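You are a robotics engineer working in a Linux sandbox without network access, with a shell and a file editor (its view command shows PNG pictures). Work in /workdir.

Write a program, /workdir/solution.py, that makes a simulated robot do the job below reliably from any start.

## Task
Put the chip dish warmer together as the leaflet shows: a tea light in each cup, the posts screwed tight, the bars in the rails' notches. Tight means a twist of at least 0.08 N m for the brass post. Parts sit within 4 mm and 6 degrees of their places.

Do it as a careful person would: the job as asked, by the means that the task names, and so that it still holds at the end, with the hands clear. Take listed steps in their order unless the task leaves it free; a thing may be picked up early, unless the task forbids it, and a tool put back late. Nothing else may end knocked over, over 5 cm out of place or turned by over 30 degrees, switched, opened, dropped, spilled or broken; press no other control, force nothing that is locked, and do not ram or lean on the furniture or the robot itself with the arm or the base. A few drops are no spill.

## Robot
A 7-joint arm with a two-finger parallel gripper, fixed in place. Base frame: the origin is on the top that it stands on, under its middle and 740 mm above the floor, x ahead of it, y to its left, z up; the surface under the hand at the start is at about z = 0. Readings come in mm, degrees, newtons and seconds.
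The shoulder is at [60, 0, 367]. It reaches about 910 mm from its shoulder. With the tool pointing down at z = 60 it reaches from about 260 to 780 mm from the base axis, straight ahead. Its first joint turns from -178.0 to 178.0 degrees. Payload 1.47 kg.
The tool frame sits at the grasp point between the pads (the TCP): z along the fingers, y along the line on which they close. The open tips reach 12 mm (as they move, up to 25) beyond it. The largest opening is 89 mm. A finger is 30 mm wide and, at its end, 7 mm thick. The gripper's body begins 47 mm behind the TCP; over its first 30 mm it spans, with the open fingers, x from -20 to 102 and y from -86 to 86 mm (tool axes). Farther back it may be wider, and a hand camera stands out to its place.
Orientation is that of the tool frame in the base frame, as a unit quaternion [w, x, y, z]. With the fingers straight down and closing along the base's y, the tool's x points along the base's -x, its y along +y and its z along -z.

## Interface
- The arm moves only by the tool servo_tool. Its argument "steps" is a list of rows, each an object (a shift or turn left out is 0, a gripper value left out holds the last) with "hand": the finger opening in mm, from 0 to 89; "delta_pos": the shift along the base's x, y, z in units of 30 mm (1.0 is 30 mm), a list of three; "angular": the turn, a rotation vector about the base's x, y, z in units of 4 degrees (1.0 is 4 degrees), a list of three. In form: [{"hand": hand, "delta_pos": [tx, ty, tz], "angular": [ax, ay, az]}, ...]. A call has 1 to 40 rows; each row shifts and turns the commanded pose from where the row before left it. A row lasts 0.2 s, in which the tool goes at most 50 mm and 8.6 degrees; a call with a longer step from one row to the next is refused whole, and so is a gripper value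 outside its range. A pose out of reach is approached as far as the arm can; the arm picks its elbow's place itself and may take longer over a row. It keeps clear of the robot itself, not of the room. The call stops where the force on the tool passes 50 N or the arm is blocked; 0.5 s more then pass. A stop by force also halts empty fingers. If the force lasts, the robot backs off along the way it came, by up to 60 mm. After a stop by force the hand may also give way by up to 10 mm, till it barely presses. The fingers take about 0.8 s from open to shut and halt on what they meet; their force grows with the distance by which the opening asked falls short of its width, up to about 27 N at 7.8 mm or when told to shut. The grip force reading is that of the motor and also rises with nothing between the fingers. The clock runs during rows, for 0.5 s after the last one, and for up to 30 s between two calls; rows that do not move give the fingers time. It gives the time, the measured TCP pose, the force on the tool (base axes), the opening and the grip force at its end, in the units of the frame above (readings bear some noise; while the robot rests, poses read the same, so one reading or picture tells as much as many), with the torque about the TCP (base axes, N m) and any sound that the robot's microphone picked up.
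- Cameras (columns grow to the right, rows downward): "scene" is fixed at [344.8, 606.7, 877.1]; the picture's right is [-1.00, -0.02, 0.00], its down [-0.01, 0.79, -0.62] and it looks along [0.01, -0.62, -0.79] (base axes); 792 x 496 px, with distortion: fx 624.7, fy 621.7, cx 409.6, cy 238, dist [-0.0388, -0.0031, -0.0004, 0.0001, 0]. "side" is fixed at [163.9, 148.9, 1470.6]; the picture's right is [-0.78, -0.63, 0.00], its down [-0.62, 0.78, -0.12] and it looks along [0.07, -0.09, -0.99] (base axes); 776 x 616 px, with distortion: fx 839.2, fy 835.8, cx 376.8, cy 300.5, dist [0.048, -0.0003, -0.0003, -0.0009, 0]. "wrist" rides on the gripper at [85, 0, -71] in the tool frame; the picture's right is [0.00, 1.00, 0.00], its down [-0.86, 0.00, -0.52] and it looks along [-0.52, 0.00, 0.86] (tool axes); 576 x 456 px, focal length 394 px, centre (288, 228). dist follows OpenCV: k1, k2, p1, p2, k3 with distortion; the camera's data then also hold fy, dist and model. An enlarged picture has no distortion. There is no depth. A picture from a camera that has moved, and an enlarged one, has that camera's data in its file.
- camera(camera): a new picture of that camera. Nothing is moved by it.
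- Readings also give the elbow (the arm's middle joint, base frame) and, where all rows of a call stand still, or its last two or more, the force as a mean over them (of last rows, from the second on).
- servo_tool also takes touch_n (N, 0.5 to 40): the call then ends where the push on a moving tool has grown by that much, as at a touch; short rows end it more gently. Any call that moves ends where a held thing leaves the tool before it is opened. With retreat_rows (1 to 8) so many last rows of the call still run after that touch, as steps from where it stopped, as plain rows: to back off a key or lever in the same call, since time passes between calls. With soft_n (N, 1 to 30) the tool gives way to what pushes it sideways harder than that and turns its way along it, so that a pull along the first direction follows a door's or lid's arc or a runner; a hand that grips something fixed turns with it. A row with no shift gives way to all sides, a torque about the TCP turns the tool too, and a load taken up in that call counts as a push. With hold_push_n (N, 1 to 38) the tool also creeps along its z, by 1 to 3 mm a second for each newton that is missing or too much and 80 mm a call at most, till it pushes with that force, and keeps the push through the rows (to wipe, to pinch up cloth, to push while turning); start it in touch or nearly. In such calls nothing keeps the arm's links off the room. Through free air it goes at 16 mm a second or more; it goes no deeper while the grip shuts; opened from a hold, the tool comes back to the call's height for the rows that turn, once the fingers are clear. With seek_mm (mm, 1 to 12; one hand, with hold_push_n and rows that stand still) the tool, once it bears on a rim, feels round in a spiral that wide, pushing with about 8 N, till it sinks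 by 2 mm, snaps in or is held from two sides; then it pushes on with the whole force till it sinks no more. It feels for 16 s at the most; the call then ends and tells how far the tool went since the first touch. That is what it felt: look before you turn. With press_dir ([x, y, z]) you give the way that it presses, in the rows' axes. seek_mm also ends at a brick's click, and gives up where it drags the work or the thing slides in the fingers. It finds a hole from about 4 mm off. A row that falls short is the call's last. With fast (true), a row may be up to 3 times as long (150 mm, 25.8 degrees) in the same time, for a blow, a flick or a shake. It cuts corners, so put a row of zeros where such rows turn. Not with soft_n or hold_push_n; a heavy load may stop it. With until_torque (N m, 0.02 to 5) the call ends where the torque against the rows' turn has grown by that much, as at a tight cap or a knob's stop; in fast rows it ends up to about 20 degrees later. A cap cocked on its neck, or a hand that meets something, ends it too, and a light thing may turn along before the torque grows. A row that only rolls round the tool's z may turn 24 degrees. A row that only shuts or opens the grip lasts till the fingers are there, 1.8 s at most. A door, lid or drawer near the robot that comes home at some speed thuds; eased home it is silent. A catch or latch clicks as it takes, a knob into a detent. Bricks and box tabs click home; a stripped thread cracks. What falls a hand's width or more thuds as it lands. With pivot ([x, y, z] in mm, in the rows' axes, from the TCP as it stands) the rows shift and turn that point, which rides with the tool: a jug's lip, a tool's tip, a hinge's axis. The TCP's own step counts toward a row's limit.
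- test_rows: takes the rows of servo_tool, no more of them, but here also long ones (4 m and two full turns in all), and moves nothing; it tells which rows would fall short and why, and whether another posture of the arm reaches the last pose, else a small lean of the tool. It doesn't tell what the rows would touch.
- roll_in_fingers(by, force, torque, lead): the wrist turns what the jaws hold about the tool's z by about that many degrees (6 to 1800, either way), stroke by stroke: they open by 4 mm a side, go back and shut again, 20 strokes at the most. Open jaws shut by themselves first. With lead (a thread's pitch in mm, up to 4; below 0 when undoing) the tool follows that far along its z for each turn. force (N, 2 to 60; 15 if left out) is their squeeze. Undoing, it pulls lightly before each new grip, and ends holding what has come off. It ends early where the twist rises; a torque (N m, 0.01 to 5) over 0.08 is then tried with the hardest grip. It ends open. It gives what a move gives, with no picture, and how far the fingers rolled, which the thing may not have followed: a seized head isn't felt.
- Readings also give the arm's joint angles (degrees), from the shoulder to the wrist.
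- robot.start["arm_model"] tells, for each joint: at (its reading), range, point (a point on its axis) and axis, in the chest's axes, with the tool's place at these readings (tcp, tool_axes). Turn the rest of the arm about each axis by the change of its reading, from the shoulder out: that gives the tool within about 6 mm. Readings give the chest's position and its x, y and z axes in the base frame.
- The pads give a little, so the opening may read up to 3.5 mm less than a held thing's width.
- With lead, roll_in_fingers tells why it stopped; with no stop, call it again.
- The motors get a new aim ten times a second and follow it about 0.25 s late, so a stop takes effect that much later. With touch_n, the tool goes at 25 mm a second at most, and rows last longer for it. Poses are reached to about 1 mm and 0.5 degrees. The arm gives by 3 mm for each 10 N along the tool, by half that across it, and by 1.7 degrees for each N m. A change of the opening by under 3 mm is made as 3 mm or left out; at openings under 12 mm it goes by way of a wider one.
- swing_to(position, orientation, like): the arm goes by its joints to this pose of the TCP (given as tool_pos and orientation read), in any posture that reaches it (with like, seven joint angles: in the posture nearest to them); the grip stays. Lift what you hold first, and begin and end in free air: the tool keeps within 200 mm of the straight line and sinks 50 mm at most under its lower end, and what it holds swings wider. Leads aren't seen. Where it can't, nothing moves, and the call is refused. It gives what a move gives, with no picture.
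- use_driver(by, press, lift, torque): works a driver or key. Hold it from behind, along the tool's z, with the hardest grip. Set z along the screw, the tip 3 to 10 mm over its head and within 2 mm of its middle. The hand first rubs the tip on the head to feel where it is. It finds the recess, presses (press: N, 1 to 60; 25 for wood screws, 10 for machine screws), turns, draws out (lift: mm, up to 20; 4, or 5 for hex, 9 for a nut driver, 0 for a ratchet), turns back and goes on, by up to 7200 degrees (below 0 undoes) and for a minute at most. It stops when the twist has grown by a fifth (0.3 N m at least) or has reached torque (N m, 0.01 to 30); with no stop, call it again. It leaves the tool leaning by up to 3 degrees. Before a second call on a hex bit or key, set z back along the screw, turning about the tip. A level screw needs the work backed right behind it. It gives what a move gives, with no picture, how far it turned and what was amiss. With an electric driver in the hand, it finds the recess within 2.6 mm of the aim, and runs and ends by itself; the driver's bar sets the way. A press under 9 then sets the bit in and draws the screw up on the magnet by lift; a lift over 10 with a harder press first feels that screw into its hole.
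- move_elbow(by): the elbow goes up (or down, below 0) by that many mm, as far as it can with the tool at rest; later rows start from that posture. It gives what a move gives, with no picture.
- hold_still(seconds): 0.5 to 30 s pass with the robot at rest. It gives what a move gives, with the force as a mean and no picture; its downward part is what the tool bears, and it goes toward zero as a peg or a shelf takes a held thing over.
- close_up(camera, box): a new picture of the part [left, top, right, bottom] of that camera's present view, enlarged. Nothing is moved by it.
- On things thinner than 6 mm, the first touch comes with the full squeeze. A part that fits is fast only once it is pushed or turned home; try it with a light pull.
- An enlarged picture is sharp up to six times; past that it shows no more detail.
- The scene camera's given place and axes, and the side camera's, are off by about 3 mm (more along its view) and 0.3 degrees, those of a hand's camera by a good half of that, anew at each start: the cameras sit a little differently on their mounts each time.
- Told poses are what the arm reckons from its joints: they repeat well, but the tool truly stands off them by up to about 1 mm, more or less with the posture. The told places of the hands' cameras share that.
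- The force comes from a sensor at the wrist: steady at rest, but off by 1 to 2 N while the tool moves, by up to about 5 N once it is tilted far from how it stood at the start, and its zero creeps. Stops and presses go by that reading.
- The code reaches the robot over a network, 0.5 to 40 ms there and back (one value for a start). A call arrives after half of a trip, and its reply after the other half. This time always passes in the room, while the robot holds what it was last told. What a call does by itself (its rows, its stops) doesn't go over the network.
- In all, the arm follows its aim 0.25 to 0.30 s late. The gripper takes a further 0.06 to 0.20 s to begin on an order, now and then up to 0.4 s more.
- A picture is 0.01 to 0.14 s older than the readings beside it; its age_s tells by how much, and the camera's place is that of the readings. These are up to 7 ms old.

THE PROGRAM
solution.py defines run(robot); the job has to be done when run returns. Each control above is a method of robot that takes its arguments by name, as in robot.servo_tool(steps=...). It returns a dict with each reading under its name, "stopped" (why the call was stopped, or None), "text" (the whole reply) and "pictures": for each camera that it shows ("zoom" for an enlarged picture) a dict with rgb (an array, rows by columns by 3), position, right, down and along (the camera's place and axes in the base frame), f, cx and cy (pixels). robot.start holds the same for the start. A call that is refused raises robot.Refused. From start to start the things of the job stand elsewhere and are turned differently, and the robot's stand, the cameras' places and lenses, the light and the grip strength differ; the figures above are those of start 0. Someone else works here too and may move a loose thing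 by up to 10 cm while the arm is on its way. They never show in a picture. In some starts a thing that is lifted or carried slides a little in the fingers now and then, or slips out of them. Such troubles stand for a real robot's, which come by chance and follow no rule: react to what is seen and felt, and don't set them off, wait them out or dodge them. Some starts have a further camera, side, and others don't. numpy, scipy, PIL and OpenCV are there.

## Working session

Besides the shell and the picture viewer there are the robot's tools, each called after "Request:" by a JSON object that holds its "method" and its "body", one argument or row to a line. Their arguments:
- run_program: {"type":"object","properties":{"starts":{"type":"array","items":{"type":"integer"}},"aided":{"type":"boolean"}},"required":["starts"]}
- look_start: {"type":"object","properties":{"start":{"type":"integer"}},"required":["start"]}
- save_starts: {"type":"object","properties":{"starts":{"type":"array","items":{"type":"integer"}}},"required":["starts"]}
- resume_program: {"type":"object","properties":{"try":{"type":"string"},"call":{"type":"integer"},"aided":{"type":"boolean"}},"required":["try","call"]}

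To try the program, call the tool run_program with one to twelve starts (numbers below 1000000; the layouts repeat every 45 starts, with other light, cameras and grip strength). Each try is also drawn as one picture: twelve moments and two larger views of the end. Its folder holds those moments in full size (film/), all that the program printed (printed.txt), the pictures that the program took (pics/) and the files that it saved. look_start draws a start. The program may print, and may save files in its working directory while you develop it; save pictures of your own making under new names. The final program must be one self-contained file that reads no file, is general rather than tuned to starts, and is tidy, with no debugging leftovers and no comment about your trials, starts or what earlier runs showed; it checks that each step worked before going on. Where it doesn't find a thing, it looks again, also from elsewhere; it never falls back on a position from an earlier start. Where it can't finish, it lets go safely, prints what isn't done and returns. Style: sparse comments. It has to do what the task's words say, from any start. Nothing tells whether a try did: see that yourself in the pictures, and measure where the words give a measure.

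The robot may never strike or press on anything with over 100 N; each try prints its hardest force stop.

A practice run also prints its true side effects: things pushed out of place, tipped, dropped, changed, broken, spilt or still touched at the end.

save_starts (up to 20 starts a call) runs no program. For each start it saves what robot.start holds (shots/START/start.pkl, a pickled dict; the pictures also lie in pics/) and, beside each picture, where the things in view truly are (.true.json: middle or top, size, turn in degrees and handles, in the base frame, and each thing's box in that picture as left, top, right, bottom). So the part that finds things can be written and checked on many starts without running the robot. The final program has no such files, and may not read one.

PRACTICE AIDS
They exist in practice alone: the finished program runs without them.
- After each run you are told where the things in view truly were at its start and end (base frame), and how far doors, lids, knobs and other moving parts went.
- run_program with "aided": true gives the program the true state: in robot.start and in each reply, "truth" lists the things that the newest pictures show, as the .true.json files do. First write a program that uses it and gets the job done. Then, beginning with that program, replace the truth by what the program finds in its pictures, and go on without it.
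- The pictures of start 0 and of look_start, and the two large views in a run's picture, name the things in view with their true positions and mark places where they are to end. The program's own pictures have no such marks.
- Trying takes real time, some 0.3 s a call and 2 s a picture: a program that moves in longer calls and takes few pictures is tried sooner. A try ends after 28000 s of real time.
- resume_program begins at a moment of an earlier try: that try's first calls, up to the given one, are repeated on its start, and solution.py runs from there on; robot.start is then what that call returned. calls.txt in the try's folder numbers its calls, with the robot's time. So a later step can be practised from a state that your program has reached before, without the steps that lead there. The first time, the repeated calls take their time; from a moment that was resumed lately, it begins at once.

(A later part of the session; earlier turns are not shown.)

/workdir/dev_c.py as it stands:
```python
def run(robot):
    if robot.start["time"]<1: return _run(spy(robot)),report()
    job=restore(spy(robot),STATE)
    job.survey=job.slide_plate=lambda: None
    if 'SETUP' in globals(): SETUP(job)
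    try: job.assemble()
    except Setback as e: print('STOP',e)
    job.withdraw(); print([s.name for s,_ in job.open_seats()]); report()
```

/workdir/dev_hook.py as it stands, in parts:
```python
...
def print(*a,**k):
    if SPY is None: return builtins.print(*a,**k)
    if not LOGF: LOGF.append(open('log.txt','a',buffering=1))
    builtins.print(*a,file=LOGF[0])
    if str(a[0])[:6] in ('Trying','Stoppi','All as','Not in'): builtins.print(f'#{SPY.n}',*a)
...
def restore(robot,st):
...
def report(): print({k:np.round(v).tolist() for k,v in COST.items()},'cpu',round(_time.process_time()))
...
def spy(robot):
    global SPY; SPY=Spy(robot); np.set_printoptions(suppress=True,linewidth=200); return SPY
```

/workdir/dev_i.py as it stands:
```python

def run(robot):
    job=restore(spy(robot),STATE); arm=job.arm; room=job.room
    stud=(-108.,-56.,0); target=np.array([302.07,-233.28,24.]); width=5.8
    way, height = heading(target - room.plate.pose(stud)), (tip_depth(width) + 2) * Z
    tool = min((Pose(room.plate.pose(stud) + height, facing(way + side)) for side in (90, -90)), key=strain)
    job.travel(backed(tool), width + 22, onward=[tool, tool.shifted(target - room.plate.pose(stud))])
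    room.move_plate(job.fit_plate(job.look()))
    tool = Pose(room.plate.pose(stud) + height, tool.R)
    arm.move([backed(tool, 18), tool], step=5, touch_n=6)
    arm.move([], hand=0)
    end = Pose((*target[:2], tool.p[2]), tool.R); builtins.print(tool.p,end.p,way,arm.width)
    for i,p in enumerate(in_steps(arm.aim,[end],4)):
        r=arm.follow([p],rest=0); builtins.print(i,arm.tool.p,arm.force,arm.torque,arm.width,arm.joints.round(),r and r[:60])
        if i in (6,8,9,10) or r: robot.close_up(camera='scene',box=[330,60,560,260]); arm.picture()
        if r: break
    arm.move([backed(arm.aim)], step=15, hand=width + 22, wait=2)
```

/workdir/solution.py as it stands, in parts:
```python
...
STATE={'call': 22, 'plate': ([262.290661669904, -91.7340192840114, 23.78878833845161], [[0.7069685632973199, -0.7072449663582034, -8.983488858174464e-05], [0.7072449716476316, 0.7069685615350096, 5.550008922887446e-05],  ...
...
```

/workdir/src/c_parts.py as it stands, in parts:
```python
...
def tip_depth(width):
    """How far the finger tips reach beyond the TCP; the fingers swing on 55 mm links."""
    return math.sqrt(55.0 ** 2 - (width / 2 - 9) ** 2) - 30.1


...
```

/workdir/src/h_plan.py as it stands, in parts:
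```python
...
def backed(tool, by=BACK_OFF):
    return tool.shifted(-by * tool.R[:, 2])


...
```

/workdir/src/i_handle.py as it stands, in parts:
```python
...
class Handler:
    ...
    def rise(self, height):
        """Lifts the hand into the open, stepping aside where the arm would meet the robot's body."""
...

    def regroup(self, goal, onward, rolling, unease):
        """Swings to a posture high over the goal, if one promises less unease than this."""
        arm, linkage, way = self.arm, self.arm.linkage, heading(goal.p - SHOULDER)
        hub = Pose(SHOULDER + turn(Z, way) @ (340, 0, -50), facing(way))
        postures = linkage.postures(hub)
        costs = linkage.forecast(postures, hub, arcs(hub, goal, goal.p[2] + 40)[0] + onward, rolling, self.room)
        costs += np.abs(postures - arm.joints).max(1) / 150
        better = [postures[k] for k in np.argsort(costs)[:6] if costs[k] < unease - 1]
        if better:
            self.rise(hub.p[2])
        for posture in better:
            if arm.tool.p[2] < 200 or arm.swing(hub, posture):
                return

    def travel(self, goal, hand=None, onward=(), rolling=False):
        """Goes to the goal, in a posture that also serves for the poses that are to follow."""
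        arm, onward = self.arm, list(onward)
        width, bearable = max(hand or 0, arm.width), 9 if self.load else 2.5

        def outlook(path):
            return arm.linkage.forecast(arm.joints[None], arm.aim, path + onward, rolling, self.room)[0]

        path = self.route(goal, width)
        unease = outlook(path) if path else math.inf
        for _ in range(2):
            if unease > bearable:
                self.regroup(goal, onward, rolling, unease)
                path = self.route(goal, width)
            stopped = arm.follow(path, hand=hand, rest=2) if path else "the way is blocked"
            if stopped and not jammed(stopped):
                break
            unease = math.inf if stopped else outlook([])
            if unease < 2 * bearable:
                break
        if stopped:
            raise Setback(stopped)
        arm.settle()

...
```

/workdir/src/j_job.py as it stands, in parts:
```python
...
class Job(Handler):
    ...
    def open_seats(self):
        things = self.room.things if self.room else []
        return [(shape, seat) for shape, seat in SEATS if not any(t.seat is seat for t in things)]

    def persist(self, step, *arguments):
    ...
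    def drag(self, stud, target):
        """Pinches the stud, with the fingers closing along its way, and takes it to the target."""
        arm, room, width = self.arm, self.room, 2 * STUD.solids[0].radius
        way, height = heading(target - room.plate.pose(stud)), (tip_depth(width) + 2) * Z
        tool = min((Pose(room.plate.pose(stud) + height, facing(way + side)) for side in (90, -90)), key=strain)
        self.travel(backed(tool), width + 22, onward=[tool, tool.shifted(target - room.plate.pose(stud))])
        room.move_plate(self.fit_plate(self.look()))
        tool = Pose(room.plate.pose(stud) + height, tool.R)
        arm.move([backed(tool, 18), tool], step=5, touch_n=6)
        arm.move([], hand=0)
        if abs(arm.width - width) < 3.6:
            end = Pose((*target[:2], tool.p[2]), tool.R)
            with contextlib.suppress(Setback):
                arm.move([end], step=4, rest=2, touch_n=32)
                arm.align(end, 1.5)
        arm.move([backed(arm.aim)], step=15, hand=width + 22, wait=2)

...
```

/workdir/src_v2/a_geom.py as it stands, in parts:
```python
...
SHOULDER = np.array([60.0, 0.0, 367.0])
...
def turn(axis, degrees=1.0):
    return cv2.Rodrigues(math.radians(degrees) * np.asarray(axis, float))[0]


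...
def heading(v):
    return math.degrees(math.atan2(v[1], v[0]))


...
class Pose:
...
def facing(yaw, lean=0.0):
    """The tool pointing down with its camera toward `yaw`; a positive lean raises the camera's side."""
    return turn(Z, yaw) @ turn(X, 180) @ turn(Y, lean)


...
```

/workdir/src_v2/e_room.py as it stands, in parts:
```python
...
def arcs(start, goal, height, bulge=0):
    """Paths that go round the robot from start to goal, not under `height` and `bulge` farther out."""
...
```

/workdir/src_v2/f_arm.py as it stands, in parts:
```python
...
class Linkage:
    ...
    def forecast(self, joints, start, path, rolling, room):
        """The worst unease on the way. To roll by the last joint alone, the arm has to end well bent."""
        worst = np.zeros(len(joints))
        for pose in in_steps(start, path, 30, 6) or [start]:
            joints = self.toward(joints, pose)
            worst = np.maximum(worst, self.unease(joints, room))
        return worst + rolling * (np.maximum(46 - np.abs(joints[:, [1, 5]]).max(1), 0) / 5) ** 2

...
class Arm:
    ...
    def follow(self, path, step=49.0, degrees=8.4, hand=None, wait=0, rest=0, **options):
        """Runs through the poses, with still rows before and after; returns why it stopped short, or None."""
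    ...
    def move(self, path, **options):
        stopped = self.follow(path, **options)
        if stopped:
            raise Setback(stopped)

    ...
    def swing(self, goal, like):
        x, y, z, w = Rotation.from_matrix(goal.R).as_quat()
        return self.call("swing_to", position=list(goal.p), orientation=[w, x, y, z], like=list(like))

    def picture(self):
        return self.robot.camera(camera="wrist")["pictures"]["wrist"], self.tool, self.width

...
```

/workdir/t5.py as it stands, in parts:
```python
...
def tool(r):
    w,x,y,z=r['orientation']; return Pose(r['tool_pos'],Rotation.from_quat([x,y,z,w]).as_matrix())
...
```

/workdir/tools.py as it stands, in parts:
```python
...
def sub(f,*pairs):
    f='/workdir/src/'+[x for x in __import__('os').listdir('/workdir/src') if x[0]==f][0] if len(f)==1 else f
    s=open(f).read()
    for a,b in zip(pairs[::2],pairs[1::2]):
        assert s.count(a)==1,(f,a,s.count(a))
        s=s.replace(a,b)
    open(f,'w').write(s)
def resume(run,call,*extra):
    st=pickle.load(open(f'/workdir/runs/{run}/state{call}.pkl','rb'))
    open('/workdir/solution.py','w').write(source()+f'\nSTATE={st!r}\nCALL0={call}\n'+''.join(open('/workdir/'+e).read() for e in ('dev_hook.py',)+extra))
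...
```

```bash
cd /workdir && python3 - <<'E'
s=open('dev_i.py').read()
i=s.index("    for i,p in enumerate"); j=s.index("    arm.move([backed(arm.aim)]")
s=s[:i]+'''    start=arm.aim
    for k,(goal,kw) in enumerate(((end,dict(step=4,touch_n=32)),(start,dict(step=4,touch_n=14)),(end,dict(step=4,touch_n=14)),(start,dict(step=2.5,touch_n=14)),(end,dict(step=2.5,touch_n=14)),(start,dict(step=4,touch_n=20)),(end,dict(step=4,touch_n=20)))):
        r=arm.follow([goal],rest=2,**kw); builtins.print(k,kw,arm.tool.p,arm.force,arm.torque,arm.width,r and r[:60])
        if r: builtins.print(arm.reply['text'][:600]); arm.picture(); robot.camera(camera='scene')
'''+s[j:]
open('dev_i.py','w').write(s)
E
python3 -c "from tools import *; resume('049_start63',22,'dev_i.py')"
```

```text
(no output)
```

Request:
{"method": "resume_program", "body": {
  "try": "049_start63",
  "call": 22,
  "aided": true
}}

```text
start 63: the program ran to its end; ended at 100 s after 18 calls; force stops 1, the hardest at 50 N; side effects: none; picture: runs/051_start63/film.png
truly, at the start (base frame, mm): candle cup middle [556.0, 97.0, 17.0], turned -136.0 degrees; tea light middle [538.0, 205.0, 18.0], turned 97.0 degrees; candle cup middle [497.0, 138.0, 17.0], turned 140.0 degrees; tea light middle [619.0, 128.0, 17.0], turned -47.0 degrees; candle cup middle [455.0, -54.0, 17.0], turned 49.0 degrees; tea light middle [365.0, 59.0, 20.0], turned -39.0 degrees; notched rail middle [231.0, -312.0, 18.0], turned 38.0 degrees; notched rail middle [122.0, -334.0, 18.0], turned -135.0 degrees; grid bar middle [99.0, -191.0, 18.0], turned -135.0 degrees; grid bar middle [59.0, -231.0, 18.0], turned -135.0 degrees; grid bar middle [20.0, -270.0, 18.0], turned -135.0 degrees; grid bar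 middle [-48.0, -344.0, 18.0], turned -131.0 degrees; brass post middle [514.0, 267.0, 11.0], turned -60.0 degrees; brass post middle [391.0, 208.0, 21.0], turned -152.0 degrees; brass post middle [395.0, 106.0, 21.0], turned -94.0 degrees; brass post middle [328.0, 146.0, 21.0], turned 12.0 degrees
truly, at the end (base frame, mm): candle cup middle [557.0, 97.0, 17.0], turned -136.0 degrees; tea light middle [538.0, 205.0, 18.0], turned 96.0 degrees; candle cup middle [497.0, 138.0, 17.0], turned 140.0 degrees; tea light middle [619.0, 128.0, 17.0], turned -47.0 degrees; candle cup middle [455.0, -54.0, 17.0], turned 49.0 degrees; tea light middle [365.0, 59.0, 20.0], turned -39.0 degrees; notched rail middle [185.0, -354.0, 18.0], turned 45.0 degrees; notched rail middle [125.0, -364.0, 18.0], turned -135.0 degrees; grid bar middle [99.0, -191.0, 18.0], turned -135.0 degrees; grid bar middle [60.0, -231.0, 18.0], turned -135.0 degrees; grid bar middle [20.0, -270.0, 18.0], turned -135.0 degrees; grid bar middle [-48.0, -344.0, 18.0], turned -131.0 degrees; brass post middle [514.0, 267.0, 11.0], turned -60.0 degrees; brass post middle [391.0, 208.0, 21.0], turned -152.0 degrees; brass post middle [395.0, 106.0, 21.0], turned -94.0 degrees; brass post middle [328.0, 146.0, 21.0], turned 12.0 degrees
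: 74.8
tool_pos: [257.1, -216.3, 48.7]
orientation: [0.0, -0.586, 0.81, 0.001]
wrist_force: [-3.6, 1.7, 1.5]
wrist_torque: [0.01, -0.03, -0.02]
gripper_width: 5.7
grip_force: 27.5
joint angles: [54.4, -38.9, -120.1, 154.3, -84.3, 33.2, 119.2]
elbow: [-22.1, -192.9, 579.1]
joints allow a turn about the tool's z of: [60.0, -290.0]
chest position: [-0.1, 0.1, 367.0]
chest axes: [[1.0, 0.0, 0.0], [0.0, 1.0, 0.0], [0.0, 0.0, 1.0]]
stops so far: 1, the hardest at 50 N
stopped in row 11: the force on the tool passed its limit at 50 N (the readings are from after the stop); the commanded pose is n
1 {'step': 4, 'touch_n': 14} [ 225.7 -208.9   49.3] [ 1.1 -2.4  0.3] [-0.01 -0.04 -0.03] 5.7 None
2 {'step': 4, 'touch_n': 14} [ 229.9 -209.9   49. ] [ 1.9 -2.5  0.1] [ 0.02 -0.12  0.01] 5.7 stopped in row 4: the force on the tool changed by as much a
time: 78.9
tool_pos: [229.9, -209.9, 49.0]
orientation: [-0.003, -0.586, 0.81, -0.001]
wrist_force: [1.9, -2.5, 0.1]
wrist_torque: [0.02, -0.12, 0.01]
gripper_width: 5.7
grip_force: 27.3
joint angles: [49.0, -35.9, -120.1, 158.1, -87.1, 30.8, 118.2]
elbow: [-32.1, -175.9, 589.1]
joints allow a turn about the tool's z of: [60.0, -290.0]
chest position: [-0.1, 0.1, 367.0]
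chest axes: [[1.0, 0.0, 0.0], [0.0, 1.0, 0.0], [0.0, 0.0, 1.0]]
stops so far: 1, the hardest at 50 N
stopped in row 4: the force on the tool changed by as much as was asked; the commanded pose now lies on the row's line, as far
3 {'step': 2.5, 'touch_n': 14} [ 224.9 -208.4   49.1] [ 0.  -2.4 -2.3] [-0.05 -0.01 -0.03] 5.7 None
4 {'step': 2.5, 'touch_n': 14} [ 299.7 -231.2   49.1] [-4.1  4.6  0.2] [ 0.07 -0.01  0.01] 5.7 None
5 {'step': 4, 'touch_n': 20} [ 225.2 -212.    49.8] [ 0.8 -4.  -0.2] [-0.12 -0.04 -0.05] 5.7 None
6 {'step': 4, 'touch_n': 20} [ 291.9 -227.6   49. ] [3.3 0.4 0.1] [-0.06 -0.1  -0.02] 5.7 stopped in row 20: the force on the tool changed by as much 
time: 97.6
tool_pos: [291.9, -227.6, 49.0]
orientation: [0.004, -0.589, 0.808, -0.001]
wrist_force: [3.3, 0.4, 0.1]
wrist_torque: [-0.06, -0.1, -0.02]
gripper_width: 5.7
grip_force: 27.1
joint angles: [60.1, -43.4, -119.6, 148.9, -81.8, 36.7, 119.8]
elbow: [-10.0, -214.2, 562.1]
joints allow a turn about the tool's z of: [100.0, -290.0]
chest position: [-0.1, 0.1, 367.0]
chest axes: [[1.0, 0.0, 0.0], [0.0, 1.0, 0.0], [0.0, 0.0, 1.0]]
stops so far: 1, the hardest at 50 N
stopped in row 20: the force on the tool changed by as much as was asked; the commanded pose now lies on the row's line, as f
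```

```bash
cd /workdir && sed -i 's/(tip_depth(width) + 2) \* Z/(tip_depth(width) + 4) * Z/; s/builtins.print(arm.reply\[.text.\]\[:600\]); arm.picture(); robot.camera(camera=.scene.)/pass/' dev_i.py && python3 -c "from tools import *; resume('049_start63',22,'dev_i.py')"
```

```text
(no output)
```

Request:
{"method": "resume_program", "body": {
  "try": "049_start63",
  "call": 22
}}

```text
start 63: the program ran to its end; ended at 111 s after 12 calls; force stops 0; side effects: none; picture: runs/052_start63/film.png
truly, at the start (base frame, mm): candle cup middle [556.0, 97.0, 17.0], turned -136.0 degrees; tea light middle [538.0, 205.0, 18.0], turned 97.0 degrees; candle cup middle [497.0, 138.0, 17.0], turned 140.0 degrees; tea light middle [619.0, 128.0, 17.0], turned -47.0 degrees; candle cup middle [455.0, -54.0, 17.0], turned 49.0 degrees; tea light middle [365.0, 59.0, 20.0], turned -39.0 degrees; notched rail middle [231.0, -312.0, 18.0], turned 38.0 degrees; notched rail middle [122.0, -334.0, 18.0], turned -135.0 degrees; grid bar middle [99.0, -191.0, 18.0], turned -135.0 degrees; grid bar middle [59.0, -231.0, 18.0], turned -135.0 degrees; grid bar middle [20.0, -270.0, 18.0], turned -135.0 degrees; grid bar middle [-48.0, -344.0, 18.0], turned -131.0 degrees; brass post middle [514.0, 267.0, 11.0], turned -60.0 degrees; brass post middle [391.0, 208.0, 21.0], turned -152.0 degrees; brass post middle [395.0, 106.0, 21.0], turned -94.0 degrees; brass post middle [328.0, 146.0, 21.0], turned 12.0 degrees
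truly, at the end (base frame, mm): candle cup middle [557.0, 97.0, 17.0], turned -136.0 degrees; tea light middle [539.0, 205.0, 18.0], turned 96.0 degrees; candle cup middle [497.0, 138.0, 17.0], turned 140.0 degrees; tea light middle [619.0, 128.0, 16.0], turned -47.0 degrees; candle cup middle [455.0, -54.0, 17.0], turned 49.0 degrees; tea light middle [365.0, 60.0, 20.0], turned -39.0 degrees; notched rail middle [185.0, -354.0, 18.0], turned 45.0 degrees; notched rail middle [125.0, -364.0, 18.0], turned -135.0 degrees; grid bar middle [99.0, -191.0, 18.0], turned -135.0 degrees; grid bar middle [60.0, -230.0, 18.0], turned -135.0 degrees; grid bar middle [20.0, -270.0, 18.0], turned -135.0 degrees; grid bar middle [-48.0, -344.0, 18.0], turned -131.0 degrees; brass post middle [514.0, 267.0, 11.0], turned -60.0 degrees; brass post middle [391.0, 208.0, 21.0], turned -152.0 degrees; brass post middle [395.0, 106.0, 21.0], turned -94.0 degrees; brass post middle [328.0, 146.0, 21.0], turned 12.0 degrees
[ 225.62027624 -207.43963134   52.3448897 ] [ 302.07      -233.28        52.3448897] -18.478429037616127 5.7
0 {'step': 4, 'touch_n': 32} [ 300.5 -230.    49.6] [-1.5  5.2 -0.8] [ 0.11 -0.01  0.02] 5.7 None
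1 {'step': 4, 'touch_n': 14} [ 224.7 -211.7   50.1] [-1.7 -5.  -3.5] [-0.11 -0.01 -0.04] 5.7 None
2 {'step': 4, 'touch_n': 14} [ 271.9 -221.3   49.9] [2.9 1.2 0.2] [ 0.03 -0.07 -0.02] 5.2 stopped in row 14: the force on the tool changed by as much 
3 {'step': 2.5, 'touch_n': 14} [ 222.4 -209.2   50.2] [-1.3 -4.7 -2.9] [-0.12  0.03 -0.04] 5.7 None
4 {'step': 2.5, 'touch_n': 14} [ 299.  -230.2   49.5] [-3.5  4.8  0. ] [0.16 0.01 0.04] 5.7 None
5 {'step': 4, 'touch_n': 20} [ 223.  -211.    50.2] [-1.4 -4.  -3.4] [-0.12 -0.03 -0.05] 5.7 None
6 {'step': 4, 'touch_n': 20} [ 299.2 -229.8   49.9] [-2.3  5.2  0. ] [0.1  0.07 0.04] 5.7 None
```

```bash
cd /workdir && python3 - <<'E'
from tools import *
sub('j','(tip_depth(width) + 2) * Z','(tip_depth(width) + 3.5) * Z','arm.move([end], step=4, rest=2, touch_n=32)','arm.move([end], step=2.5, rest=2, touch_n=28)')
E
grep -A22 "won't tighten" runs/049_start98/log.txt | cut -c1-170; grep -c "SWING False" runs/04[2-9]*/log.txt | grep -v ":0"; grep -h "SWING True" runs/04[2-9]*/log.txt | python3 -c "
import sys,re,numpy as np
D=[]
for l in sys.stdin:
    a,b=[np.array(x.split(),float) for x in re.findall(r'\[(.*?)\]',l)[:2]]; D.append(np.abs(a-b).max())
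print(len(D),np.histogram(D,[0,50,100,150,180,210,250,300,360]))"; grep -h "SWING False" runs/04[2-9]*/log.txt | cut -c1-60,95-130 | uniq | head -40
```

```text
Trying again: the post won't tighten.
  #308 plate [-0.2  0.7  0.1] -0.28 s0.67 f0.98
  stock [('rai', 399, -122, 18), ('rai', 323, -50, 18), ('bar', 201, -200, 9), ('bar', 204, -133, 18), ('bar', 205, 35, 18), ('bar', 204, -77, 18), ('pos', 253, 117, 53)]
-- #308 t=604 recover
  #310 SWING True [-108.   49.  156.  161.  -27.   47.   21.] -> [106. -56. -58. 138. -45.  83.  40.] off 5.0 6s w89
  #312 refit post e[-2.8 -1.9 -3.5] tilt 0/0 s0.46 f0.90 
  #331 screwed True -178:0.00 240:0.01 -240:0.01 240:0.01 -240:0.01 240:0.01 -240:0.00 240:0.02 -240:0.01 240:-0.07!J-24 6:0.11 6:0.13 6:0.15 6:0.33 59:0.01 [ 102.  -57. 
  #333 seated post True 0.49 f0.85 [-0.8  0.4  0.6] [-0.2 -0.2  0.1] e[-0.1  1.1 -0.6] tilt 0/0
  #335 refit rail e[-0.7 -0.3 -0. ] tilt 0/0 s0.50 f0.72 
  #337 picked rail at [ 398. -122.   18.] lean -0 twist -74 w 22.1 Fz -1.2
  #339 load rail shift [ 0.  -0.   0.2] [ 0.  -0.1  0. ] e[-0.1 -0.5 -0.1] tilt 0/0 w 22.1 s0.42 f0.90
  #339 plate [-2.   0.4  0. ] -0.1 s0.69 f0.96
  #341 above 0.7 F [-0.8 -0.6 -1.1] J [136. -67. -99. 142. -82.  67. -10.]
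  #343 seated rail True 0.46 f0.97 [0.  0.1 0.4] [ 0.4  0.3 -0.1] e[ 0.6 -0.5 -0.1] tilt 0/0
-- #343 t=706 insert
  #345 refit rail e[ 0.6 -0.4 -0.1] tilt 0/0 s0.51 f0.73 
  #347 picked rail at [323. -50.  18.] lean 0 twist -79 w 22.1 Fz -2.1
  #349 load rail shift [ 0.2 -0.   0.1] [ 0.  -0.4  0.1] e[ 0.5 -0.1  0. ] tilt 0/0 w 22.1 s0.44 f0.87
  #349 plate [ 0.1 -0.2  0. ] 0.02 s0.76 f1.00
  #351 above 0.5 F [-0.5 -0.3 -1.6] J [130. -60. -95. 160. -84.  60.   2.]
  #353 seated rail True 0.53 f0.91 [0.3 0.1 0.4] [ 0.   0.2 -0.1] e[ 0.2 -0.2 -0.1] tilt 0/0
-- #353 t=732 insert
  #355 refit bar e[-0.4 -0.5 -0.3] tilt 0/0 s0.58 f0.97 
runs/042_start110/log.txt:1
runs/042_start56/log.txt:2
runs/042_start59/log.txt:2
runs/042_start75/log.txt:2
runs/045_start50/log.txt:1
runs/045_start61/log.txt:1
runs/045_start69/log.txt:1
runs/046_start47/log.txt:1
runs/046_start77/log.txt:1
runs/046_start82/log.txt:1
runs/046_start83/log.txt:1
runs/046_start98/log.txt:4
runs/047_start0/log.txt:1
runs/049_start15/log.txt:1
runs/049_start22/log.txt:1
runs/049_start31/log.txt:1
runs/049_start9/log.txt:1
runs/049_start98/log.txt:27
448 (array([ 89, 168, 121,  38,  25,   6,   1,   0]), array([  0,  50, 100, 150, 180, 210, 250, 300, 360]))
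  #276 SWING False [  8. -55.  21. 158.  17.  76. -20.] -> [] off 116.0 0s w22
  #183 SWING False [-24. -55.  21. 158.  18.  76. -22.] -> [] off 116.0 0s w22
  #183 SWING False [-24. -55.  21. 158.  18.  76. -22.] -> [] off 107.0 0s w22
  #187 SWING False [-25. -55.  23. 157.  19.  76. -21.] -> [] off 116.0 0s w22
  #187 SWING False [-25. -55.  23. 157.  19.  76. -21.] -> [] off 107.0 0s w22
  #35 SWING False [-158.   62.  135.  150.  -39.   84.   42..   84.   42.] off 114.0 0s w46
  #190 SWING False [-25. -54.  22. 157.  18.  76. -21.] -> [] off 115.0 0s w22
  #12 SWING False [-17. -70. -52. 154. -63.  74.  48.] -> [- off 57.0 0s w89
  #10 SWING False [-43. -40. -43. 151. -40.  46.  30.] -> [- off 36.0 0s w89
  #12 SWING False [-17. -71. -52. 154. -62.  74.  47.] -> [- off 57.0 0s w89
  #12 SWING False [-16. -73. -52. 155. -63.  75.  48.] -> [- off 58.0 0s w89
  #118 SWING False [101. -44. -57. 144. -52.  52.  38.] -> [] off 114.0 0s w88
  #10 SWING False [-45. -42. -41. 153. -40.  47.  30.] -> [- off 34.0 0s w89
  #12 SWING False [-21. -65. -55. 151. -63.  70.  46.] -> [- off 58.0 0s w89
  #263 SWING False [ -7.  31. 124. 149. -85.  88. 131.] -> [] off 245.0 0s w37
  #266 SWING False [ -1.  66. 109. 119. -60.  94.  48.] -> [] off 231.0 0s w44
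  #274 SWING False [ -2.  66. 109. 119. -60.  93.  48.] -> [] off 166.0 0s w22
  #274 SWING False [ -2.  66. 109. 119. -60.  93.  48.] -> [] off 168.0 0s w22
  #12 SWING False [-18. -70. -52. 154. -62.  73.  47.] -> [- off 57.0 0s w89
  #281 SWING False [-68.  49. 134. 160. -87.  90. 123.] -> [] off 193.0 0s w37
  #12 SWING False [-14. -72. -53. 153. -64.  75.  48.] -> [- off 59.0 0s w89
  #12 SWING False [-17. -71. -51. 155. -62.  74.  48.] -> [- off 58.0 0s w89
  #12 SWING False [-18. -69. -52. 154. -62.  72.  47.] -> [- off 57.0 0s w89
  #270 SWING False [ 26.  49.  71.  81. -25. 110.  38.] -> [] off 192.0 0s w37
  #273 SWING False [ -9.  62. 111. 124. -55.  90.  46.] -> [] off 233.0 0s w44
  #281 SWING False [ -9.  62. 111. 124. -55.  90.  45.] -> [] off 168.0 0s w22
  #281 SWING False [ -9.  62. 111. 124. -55.  90.  45.] -> [] off 170.0 0s w22
  #281 SWING False [ -9.  62. 111. 124. -55.  90.  45.] -> [] off 232.0 0s w22
  #281 SWING False [ -9.  62. 111. 124. -55.  90.  45.] -> [] off 169.0 0s w22
  #281 SWING False [ -9.  62. 111. 124. -55.  90.  45.] -> [] off 233.0 0s w22
  #283 SWING False [-122.   54.  158.  157.  -18.   76.   128.   76.   12.] off 224.0 0s w21
  #283 SWING False [-122.   54.  158.  157.  -18.   76.   128.   76.   12.] off 231.0 0s w21
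  #283 SWING False [-122.   54.  158.  157.  -18.   76.   128.   76.   12.] off 238.0 0s w21
  #283 SWING False [-122.   54.  158.  157.  -18.   76.   128.   76.   12.] off 279.0 0s w21
  #283 SWING False [-122.   54.  158.  157.  -18.   76.   128.   76.   12.] off 243.0 0s w21
  #283 SWING False [-122.   54.  158.  157.  -18.   76.   128.   76.   12.] off 280.0 0s w21
  #293 SWING False [-123.   54.  159.  157.  -17.   76.   127.   76.   12.] off 225.0 0s w21
  #293 SWING False [-123.   54.  159.  157.  -17.   76.   127.   76.   12.] off 233.0 0s w21
  #293 SWING False [-123.   54.  159.  157.  -17.   76.   127.   76.   12.] off 239.0 0s w21
  #293 SWING False [-123.   54.  159.  157.  -17.   76.   127.   76.   12.] off 244.0 0s w21
```

```bash
cd /workdir && python3 - <<'E'
from tools import *
s=open('src/i_handle.py').read()
i=s.index("    def regroup"); j=s.index("    def travel")
s=s[:i]+'''    def regroup(self, goal, onward, rolling, unease):
        """Swings to a posture high over the goal or to one side of it, if one promises less unease than this."""
        arm, linkage, way, options = self.arm, self.arm.linkage, heading(goal.p - SHOULDER), []
        for bearing in (way, np.clip(way - 30, -75, 75), np.clip(way + 30, -75, 75)):
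            hub = Pose(SHOULDER + turn(Z, bearing) @ (340, 0, -50), facing(bearing))
            postures = linkage.postures(hub)
            costs = linkage.forecast(postures, hub, arcs(hub, goal, goal.p[2] + 40)[0] + onward, rolling, self.room)
            costs += np.abs(postures - arm.joints).max(1) / 150 + abs(bearing - way) / 40
            options += [(cost, hub, posture) for cost, posture in zip(costs, postures) if cost < unease - 1]
        if options:
            self.rise(options[0][1].p[2])
        for _, hub, posture in sorted(options, key=first)[:16]:
            if arm.tool.p[2] < 200 or arm.swing(hub, posture):
                return

'''+s[j:]
open('src/i_handle.py','w').write(s)
E
cat > dev_j.py <<'E'
def run(robot):
    job=restore(spy(robot),STATE)
    for shape,seat in job.open_seats()[:N]: job.persist(job.install,shape,seat)
    report()
N=1
E
python3 -c "from tools import *; resume('049_start98',269,'dev_j.py')"
```

```text
(no output)
```

Request:
{"method": "resume_program", "body": {
  "try": "049_start98",
  "call": 269,
  "aided": true
}}

```text
start 98: the program ran to its end; ended at 660 s after 95 calls; force stops 0; side effects: none; picture: runs/053_start98/film.png
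truly, at the start (base frame, mm): candle cup middle [367.0, 587.0, 17.0], turned -36.0 degrees; tea light middle [207.0, 470.0, 20.0], turned -142.0 degrees; candle cup middle [388.0, 490.0, 17.0], turned 38.0 degrees; tea light middle [270.0, 490.0, 20.0], turned -90.0 degrees; candle cup middle [395.0, 408.0, 17.0], turned 162.0 degrees; tea light middle [231.0, 391.0, 20.0], turned -46.0 degrees; notched rail middle [399.0, -122.0, 18.0], turned 86.0 degrees; notched rail middle [323.0, -50.0, 18.0], turned -90.0 degrees; grid bar middle [205.0, 35.0, 18.0], turned -90.0 degrees; grid bar middle [202.0, -200.0, 9.0], turned 95.0 degrees; grid bar middle [205.0, -77.0, 18.0], turned -90.0 degrees; grid bar middle [205.0, -133.0, 18.0], turned -90.0 degrees; brass post middle [38.0, 550.0, 11.0], turned -157.0 degrees; brass post middle [78.0, 441.0, 11.0], turned 126.0 degrees; brass post middle [100.0, 479.0, 15.0], turned -141.0 degrees; brass post middle [141.0, 434.0, 21.0], turned 125.0 degrees
truly, at the end (base frame, mm): candle cup middle [268.0, 295.0, 31.0], turned -27.0 degrees; tea light middle [284.0, 236.0, 38.0], turned -155.0 degrees; candle cup middle [284.0, 237.0, 31.0], turned 42.0 degrees; tea light middle [267.0, 294.0, 38.0], turned -113.0 degrees; candle cup middle [298.0, 179.0, 31.0], turned 149.0 degrees; tea light middle [297.0, 179.0, 38.0], turned -78.0 degrees; notched rail middle [399.0, -122.0, 18.0], turned 86.0 degrees; notched rail middle [323.0, -50.0, 18.0], turned -90.0 degrees; grid bar middle [205.0, 35.0, 18.0], turned -90.0 degrees; grid bar middle [202.0, -200.0, 9.0], turned 95.0 degrees; grid bar middle [205.0, -77.0, 18.0], turned -90.0 degrees; grid bar middle [205.0, -133.0, 18.0], turned -90.0 degrees; brass post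 middle [202.0, 329.0, 57.0], turned 179.0 degrees; brass post middle [311.0, 356.0, 57.0], turned 167.0 degrees; brass post middle [364.0, 147.0, 57.0], turned -59.0 degrees; brass post middle [255.0, 119.0, 57.0], turned 27.0 degrees
#288 Trying again: the post won't tighten.
```

```bash
cd /workdir; grep -v REFUSED runs/053_start98/log.txt | cut -c1-170; python3 -c "from tools import *; resume('049_start26',368,'dev_c.py')"
```

```text
  #270 SWING False [ 26.  49.  71.  81. -25. 110.  38.] -> [ 26.  49.  71.  81. -25. 110.  38.] off 193.0 0s w37
  #270 SWING False [ 26.  49.  71.  81. -25. 110.  38.] -> [ 26.  49.  71.  81. -25. 110.  38.] off 192.0 0s w37
  #270 SWING False [ 26.  49.  71.  81. -25. 110.  38.] -> [ 26.  49.  71.  81. -25. 110.  38.] off 193.0 0s w37
  #270 SWING False [ 26.  49.  71.  81. -25. 110.  38.] -> [ 26.  49.  71.  81. -25. 110.  38.] off 193.0 0s w37
  #270 SWING False [ 26.  49.  71.  81. -25. 110.  38.] -> [ 26.  49.  71.  81. -25. 110.  38.] off 192.0 0s w37
  #270 SWING False [ 26.  49.  71.  81. -25. 110.  38.] -> [ 26.  49.  71.  81. -25. 110.  38.] off 192.0 0s w37
  #270 SWING False [ 26.  49.  71.  81. -25. 110.  38.] -> [ 26.  49.  71.  81. -25. 110.  38.] off 194.0 0s w37
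  #270 SWING False [ 26.  49.  71.  81. -25. 110.  38.] -> [ 26.  49.  71.  81. -25. 110.  38.] off 192.0 0s w37
  #271 SWING True [ 26.  49.  71.  81. -25. 110.  38.] -> [-21.  68. 121. 138. -53.  92.  48.] off 2.0 2s w37
  #273 SWING False [ -9.  62. 111. 124. -56.  90.  45.] -> [ -9.  62. 111. 124. -56.  90.  45.] off 233.0 0s w44
  #273 SWING False [ -9.  62. 111. 124. -56.  90.  45.] -> [ -9.  62. 111. 124. -56.  90.  45.] off 232.0 0s w44
  #273 SWING False [ -9.  62. 111. 124. -56.  90.  45.] -> [ -9.  62. 111. 124. -56.  90.  45.] off 233.0 0s w44
  #273 SWING False [ -9.  62. 111. 124. -56.  90.  45.] -> [ -9.  62. 111. 124. -56.  90.  45.] off 233.0 0s w44
  #273 SWING False [ -9.  62. 111. 124. -56.  90.  45.] -> [ -9.  62. 111. 124. -56.  90.  45.] off 232.0 0s w44
  #273 SWING False [ -9.  62. 111. 124. -56.  90.  45.] -> [ -9.  62. 111. 124. -56.  90.  45.] off 232.0 0s w44
  #273 SWING False [ -9.  62. 111. 124. -56.  90.  45.] -> [ -9.  62. 111. 124. -56.  90.  45.] off 235.0 0s w44
  #275 refit post e[ 0.1 -0.3 -0.4] tilt 0/0 s0.54 f0.95 
  #279 picked post at [155. 401.  43.] lean -0 twist -2 w 21.6 Fz -1.2
  #280 SWING False [ -9.  62. 111. 125. -55.  90.  46.] -> [ -9.  62. 111. 125. -55.  90.  46.] off 170.0 0s w22
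  #280 SWING False [ -9.  62. 111. 125. -55.  90.  46.] -> [ -9.  62. 111. 125. -55.  90.  46.] off 170.0 0s w22
  #280 SWING False [ -9.  62. 111. 125. -55.  90.  46.] -> [ -9.  62. 111. 125. -55.  90.  46.] off 168.0 0s w22
  #280 SWING False [ -9.  62. 111. 125. -55.  90.  46.] -> [ -9.  62. 111. 125. -55.  90.  46.] off 168.0 0s w22
  #280 SWING False [ -9.  62. 111. 125. -55.  90.  46.] -> [ -9.  62. 111. 125. -55.  90.  46.] off 170.0 0s w22
  #280 SWING False [ -9.  62. 111. 125. -55.  90.  46.] -> [ -9.  62. 111. 125. -55.  90.  46.] off 170.0 0s w22
  #280 SWING False [ -9.  62. 111. 125. -55.  90.  46.] -> [ -9.  62. 111. 125. -55.  90.  46.] off 170.0 0s w22
  #280 SWING False [ -9.  62. 111. 125. -55.  90.  46.] -> [ -9.  62. 111. 125. -55.  90.  46.] off 170.0 0s w22
  #280 SWING False [ -9.  62. 111. 125. -55.  90.  46.] -> [ -9.  62. 111. 125. -55.  90.  46.] off 170.0 0s w22
  #280 SWING False [ -9.  62. 111. 125. -55.  90.  46.] -> [ -9.  62. 111. 125. -55.  90.  46.] off 170.0 0s w22
  #280 SWING False [ -9.  62. 111. 125. -55.  90.  46.] -> [ -9.  62. 111. 125. -55.  90.  46.] off 232.0 0s w22
  #280 SWING False [ -9.  62. 111. 125. -55.  90.  46.] -> [ -9.  62. 111. 125. -55.  90.  46.] off 163.0 0s w22
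  #280 SWING False [ -9.  62. 111. 125. -55.  90.  46.] -> [ -9.  62. 111. 125. -55.  90.  46.] off 233.0 0s w22
  #280 SWING False [ -9.  62. 111. 125. -55.  90.  46.] -> [ -9.  62. 111. 125. -55.  90.  46.] off 232.0 0s w22
  #280 SWING False [ -9.  62. 111. 125. -55.  90.  46.] -> [ -9.  62. 111. 125. -55.  90.  46.] off 232.0 0s w22
  #280 SWING False [ -9.  62. 111. 125. -55.  90.  46.] -> [ -9.  62. 111. 125. -55.  90.  46.] off 232.0 0s w22
  #281 MISPREDICT [ -9.  62. 111. 125. -55.  90.  46.] -> [-123.   15.  144.  176.  -28.   19.   19.] foreseen [-85.  79.  89. 169. -88.  79.  54.]
  #282 SWING False [-123.   54.  159.  158.  -17.   76.   19.] -> [-123.   54.  159.  158.  -17.   76.   19.] off 233.0 0s w21
  #282 SWING False [-123.   54.  159.  158.  -17.   76.   19.] -> [-123.   54.  159.  158.  -17.   76.   19.] off 239.0 0s w21
  #282 SWING False [-123.   54.  159.  158.  -17.   76.   19.] -> [-123.   54.  159.  158.  -17.   76.   19.] off 225.0 0s w21
  #282 SWING False [-123.   54.  159.  158.  -17.   76.   19.] -> [-123.   54.  159.  158.  -17.   76.   19.] off 218.0 0s w21
  #282 SWING False [-123.   54.  159.  158.  -17.   76.   19.] -> [-123.   54.  159.  158.  -17.   76.   19.] off 218.0 0s w21
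  #282 SWING False [-123.   54.  159.  158.  -17.   76.   19.] -> [-123.   54.  159.  158.  -17.   76.   19.] off 255.0 0s w21
  #282 SWING False [-123.   54.  159.  158.  -17.   76.   19.] -> [-123.   54.  159.  158.  -17.   76.   19.] off 263.0 0s w21
  #282 SWING False [-123.   54.  159.  158.  -17.   76.   19.] -> [-123.   54.  159.  158.  -17.   76.   19.] off 218.0 0s w21
  #282 SWING False [-123.   54.  159.  158.  -17.   76.   19.] -> [-123.   54.  159.  158.  -17.   76.   19.] off 269.0 0s w21
  #282 SWING False [-123.   54.  159.  158.  -17.   76.   19.] -> [-123.   54.  159.  158.  -17.   76.   19.] off 244.0 0s w21
  #282 SWING False [-123.   54.  159.  158.  -17.   76.   19.] -> [-123.   54.  159.  158.  -17.   76.   19.] off 280.0 0s w21
  #282 SWING False [-123.   54.  159.  158.  -17.   76.   19.] -> [-123.   54.  159.  158.  -17.   76.   19.] off 281.0 0s w21
  #282 SWING False [-123.   54.  159.  158.  -17.   76.   19.] -> [-123.   54.  159.  158.  -17.   76.   19.] off 246.0 0s w21
  #282 SWING False [-123.   54.  159.  158.  -17.   76.   19.] -> [-123.   54.  159.  158.  -17.   76.   19.] off 280.0 0s w21
  #282 SWING False [-123.   54.  159.  158.  -17.   76.   19.] -> [-123.   54.  159.  158.  -17.   76.   19.] off 280.0 0s w21
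  #282 SWING False [-123.   54.  159.  158.  -17.   76.   19.] -> [-123.   54.  159.  158.  -17.   76.   19.] off 280.0 0s w21
  #284 load post shift [ 1.2 -0.   0.4] [-0.  -0.2  0. ] e[0.9 0.4 1.5] tilt 0/0 w 21.3 s0.48 f0.97
  #284 plate [-0.2 -0.6 -0. ] -0.35 s0.56 f0.99
  #286 above 1.7 F [-2.3  1.2 -1.9] J [-115.    1.  145.  176.   -4.    5.    4.]
  #287 servo_tool stopped: stopped in row 4: the arm was blocked (arm near the robot's body); the commanded pose is now the measured one [-0.3, -0.2, 0.2]
  #287 screwed False -124:0.00!J3 [-114.    1.  144.  176.   -2.    5.    3.] elbow 661
Trying again: the post won't tighten.
  #293 plate [ 0.3  1.5 -0.1] -0.61 s0.65 f0.98
  stock [('rai', 399, -122, 18), ('rai', 323, -50, 18), ('bar', 201, -200, 9), ('bar', 204, -133, 18), ('bar', 205, 35, 18), ('bar', 204, -77, 18), ('pos', 251, 118, 53)]
-- #293 t=586 recover
  #295 SWING True [-109.   49.  156.  161.  -27.   47.   21.] -> [106. -56. -58. 139. -45.  83.  41.] off 5.0 6s w89
  #297 refit post e[-2.4 -2.3 -3.7] tilt 0/0 s0.46 f0.91 
  #315 screwed True -179:0.01 240:0.01 -240:0.00 240:0.02 -240:0.00 240:0.00 -240:0.00 240:0.02 -240:0.00 240:-0.10!J3 6:0.12 6:0.15 6:0.32 38:0.00 [ 102.  -57. -101.  16
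  #317 seated post True 0.49 f0.81 [-1.1  0.7  0.6] [-0.3 -0.1  0.3] e[ 0.4  1.3 -0.8] tilt 0/0
{'servo_tool': [40.0, 107.0, 171.0], 'swing_to': [2.0, 8.0, 5.0], 'camera': [6.0, 0.0, 6.0]} cpu 6
```

Request:
{"method": "resume_program", "body": {
  "try": "049_start26",
  "call": 368,
  "aided": true
}}

```text
start 26: the program ran to its end; ended at 1101 s after 204 calls; force stops 0; side effects: none; picture: runs/054_start26/film.png
truly, at the start (base frame, mm): candle cup middle [620.0, 89.0, 17.0], turned -16.0 degrees; tea light middle [530.0, 166.0, 20.0], turned 156.0 degrees; candle cup middle [527.0, 25.0, 17.0], turned -135.0 degrees; tea light middle [489.0, 89.0, 20.0], turned -120.0 degrees; candle cup middle [333.0, -209.0, 17.0], turned -172.0 degrees; tea light middle [403.0, 65.0, 20.0], turned -39.0 degrees; notched rail middle [168.0, -380.0, 18.0], turned -135.0 degrees; notched rail middle [122.0, -334.0, 18.0], turned -135.0 degrees; grid bar middle [99.0, -191.0, 18.0], turned -135.0 degrees; grid bar middle [59.0, -231.0, 18.0], turned -135.0 degrees; grid bar middle [20.0, -270.0, 18.0], turned -135.0 degrees; grid bar middle [-20.0, -310.0, 18.0], turned -135.0 degrees; brass post middle [471.0, 328.0, 11.0], turned -70.0 degrees; brass post middle [340.0, 189.0, 18.0], turned 80.0 degrees; brass post middle [283.0, 152.0, 14.0], turned 91.0 degrees; brass post middle [308.0, 80.0, 21.0], turned 168.0 degrees
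truly, at the end (base frame, mm): candle cup middle [285.0, -125.0, 31.0], turned -15.0 degrees; tea light middle [256.0, -175.0, 38.0], turned 90.0 degrees; candle cup middle [256.0, -176.0, 31.0], turned 177.0 degrees; tea light middle [284.0, -125.0, 38.0], turned -119.0 degrees; candle cup middle [315.0, -72.0, 31.0], turned -112.0 degrees; tea light middle [316.0, -71.0, 38.0], turned -31.0 degrees; notched rail middle [236.0, -96.0, 82.0], turned -120.0 degrees; notched rail middle [333.0, -151.0, 82.0], turned -119.0 degrees; grid bar middle [320.0, -57.0, 90.0], turned -120.0 degrees; grid bar middle [247.0, -189.0, 90.0], turned -119.0 degrees; grid bar middle [271.0, -145.0, 90.0], turned -119.0 degrees; grid bar middle [296.0, -102.0, 90.0], turned -119.0 degrees; brass post middle [280.0, -245.0, 57.0], turned -146.0 degrees; brass post middle [387.0, -57.0, 57.0], turned -27.0 degrees; brass post middle [183.0, -190.0, 57.0], turned -32.0 degrees; brass post middle [289.0, -2.0, 57.0], turned 21.0 degrees
#387 Trying again: the rail is not where it was.
#396 Trying again: stopped in row 4: the held thing left the tool; the commanded pose is now the measured one.
#415 Trying again: the rail is not where it was.
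#433 Trying again: the rail is not where it was.
#451 Trying again: the rail is not where it was.
#469 Trying again: the rail is not where it was.
#485 Trying again: the rail is not where it was.
#503 Trying again: the rail is not where it was.
```

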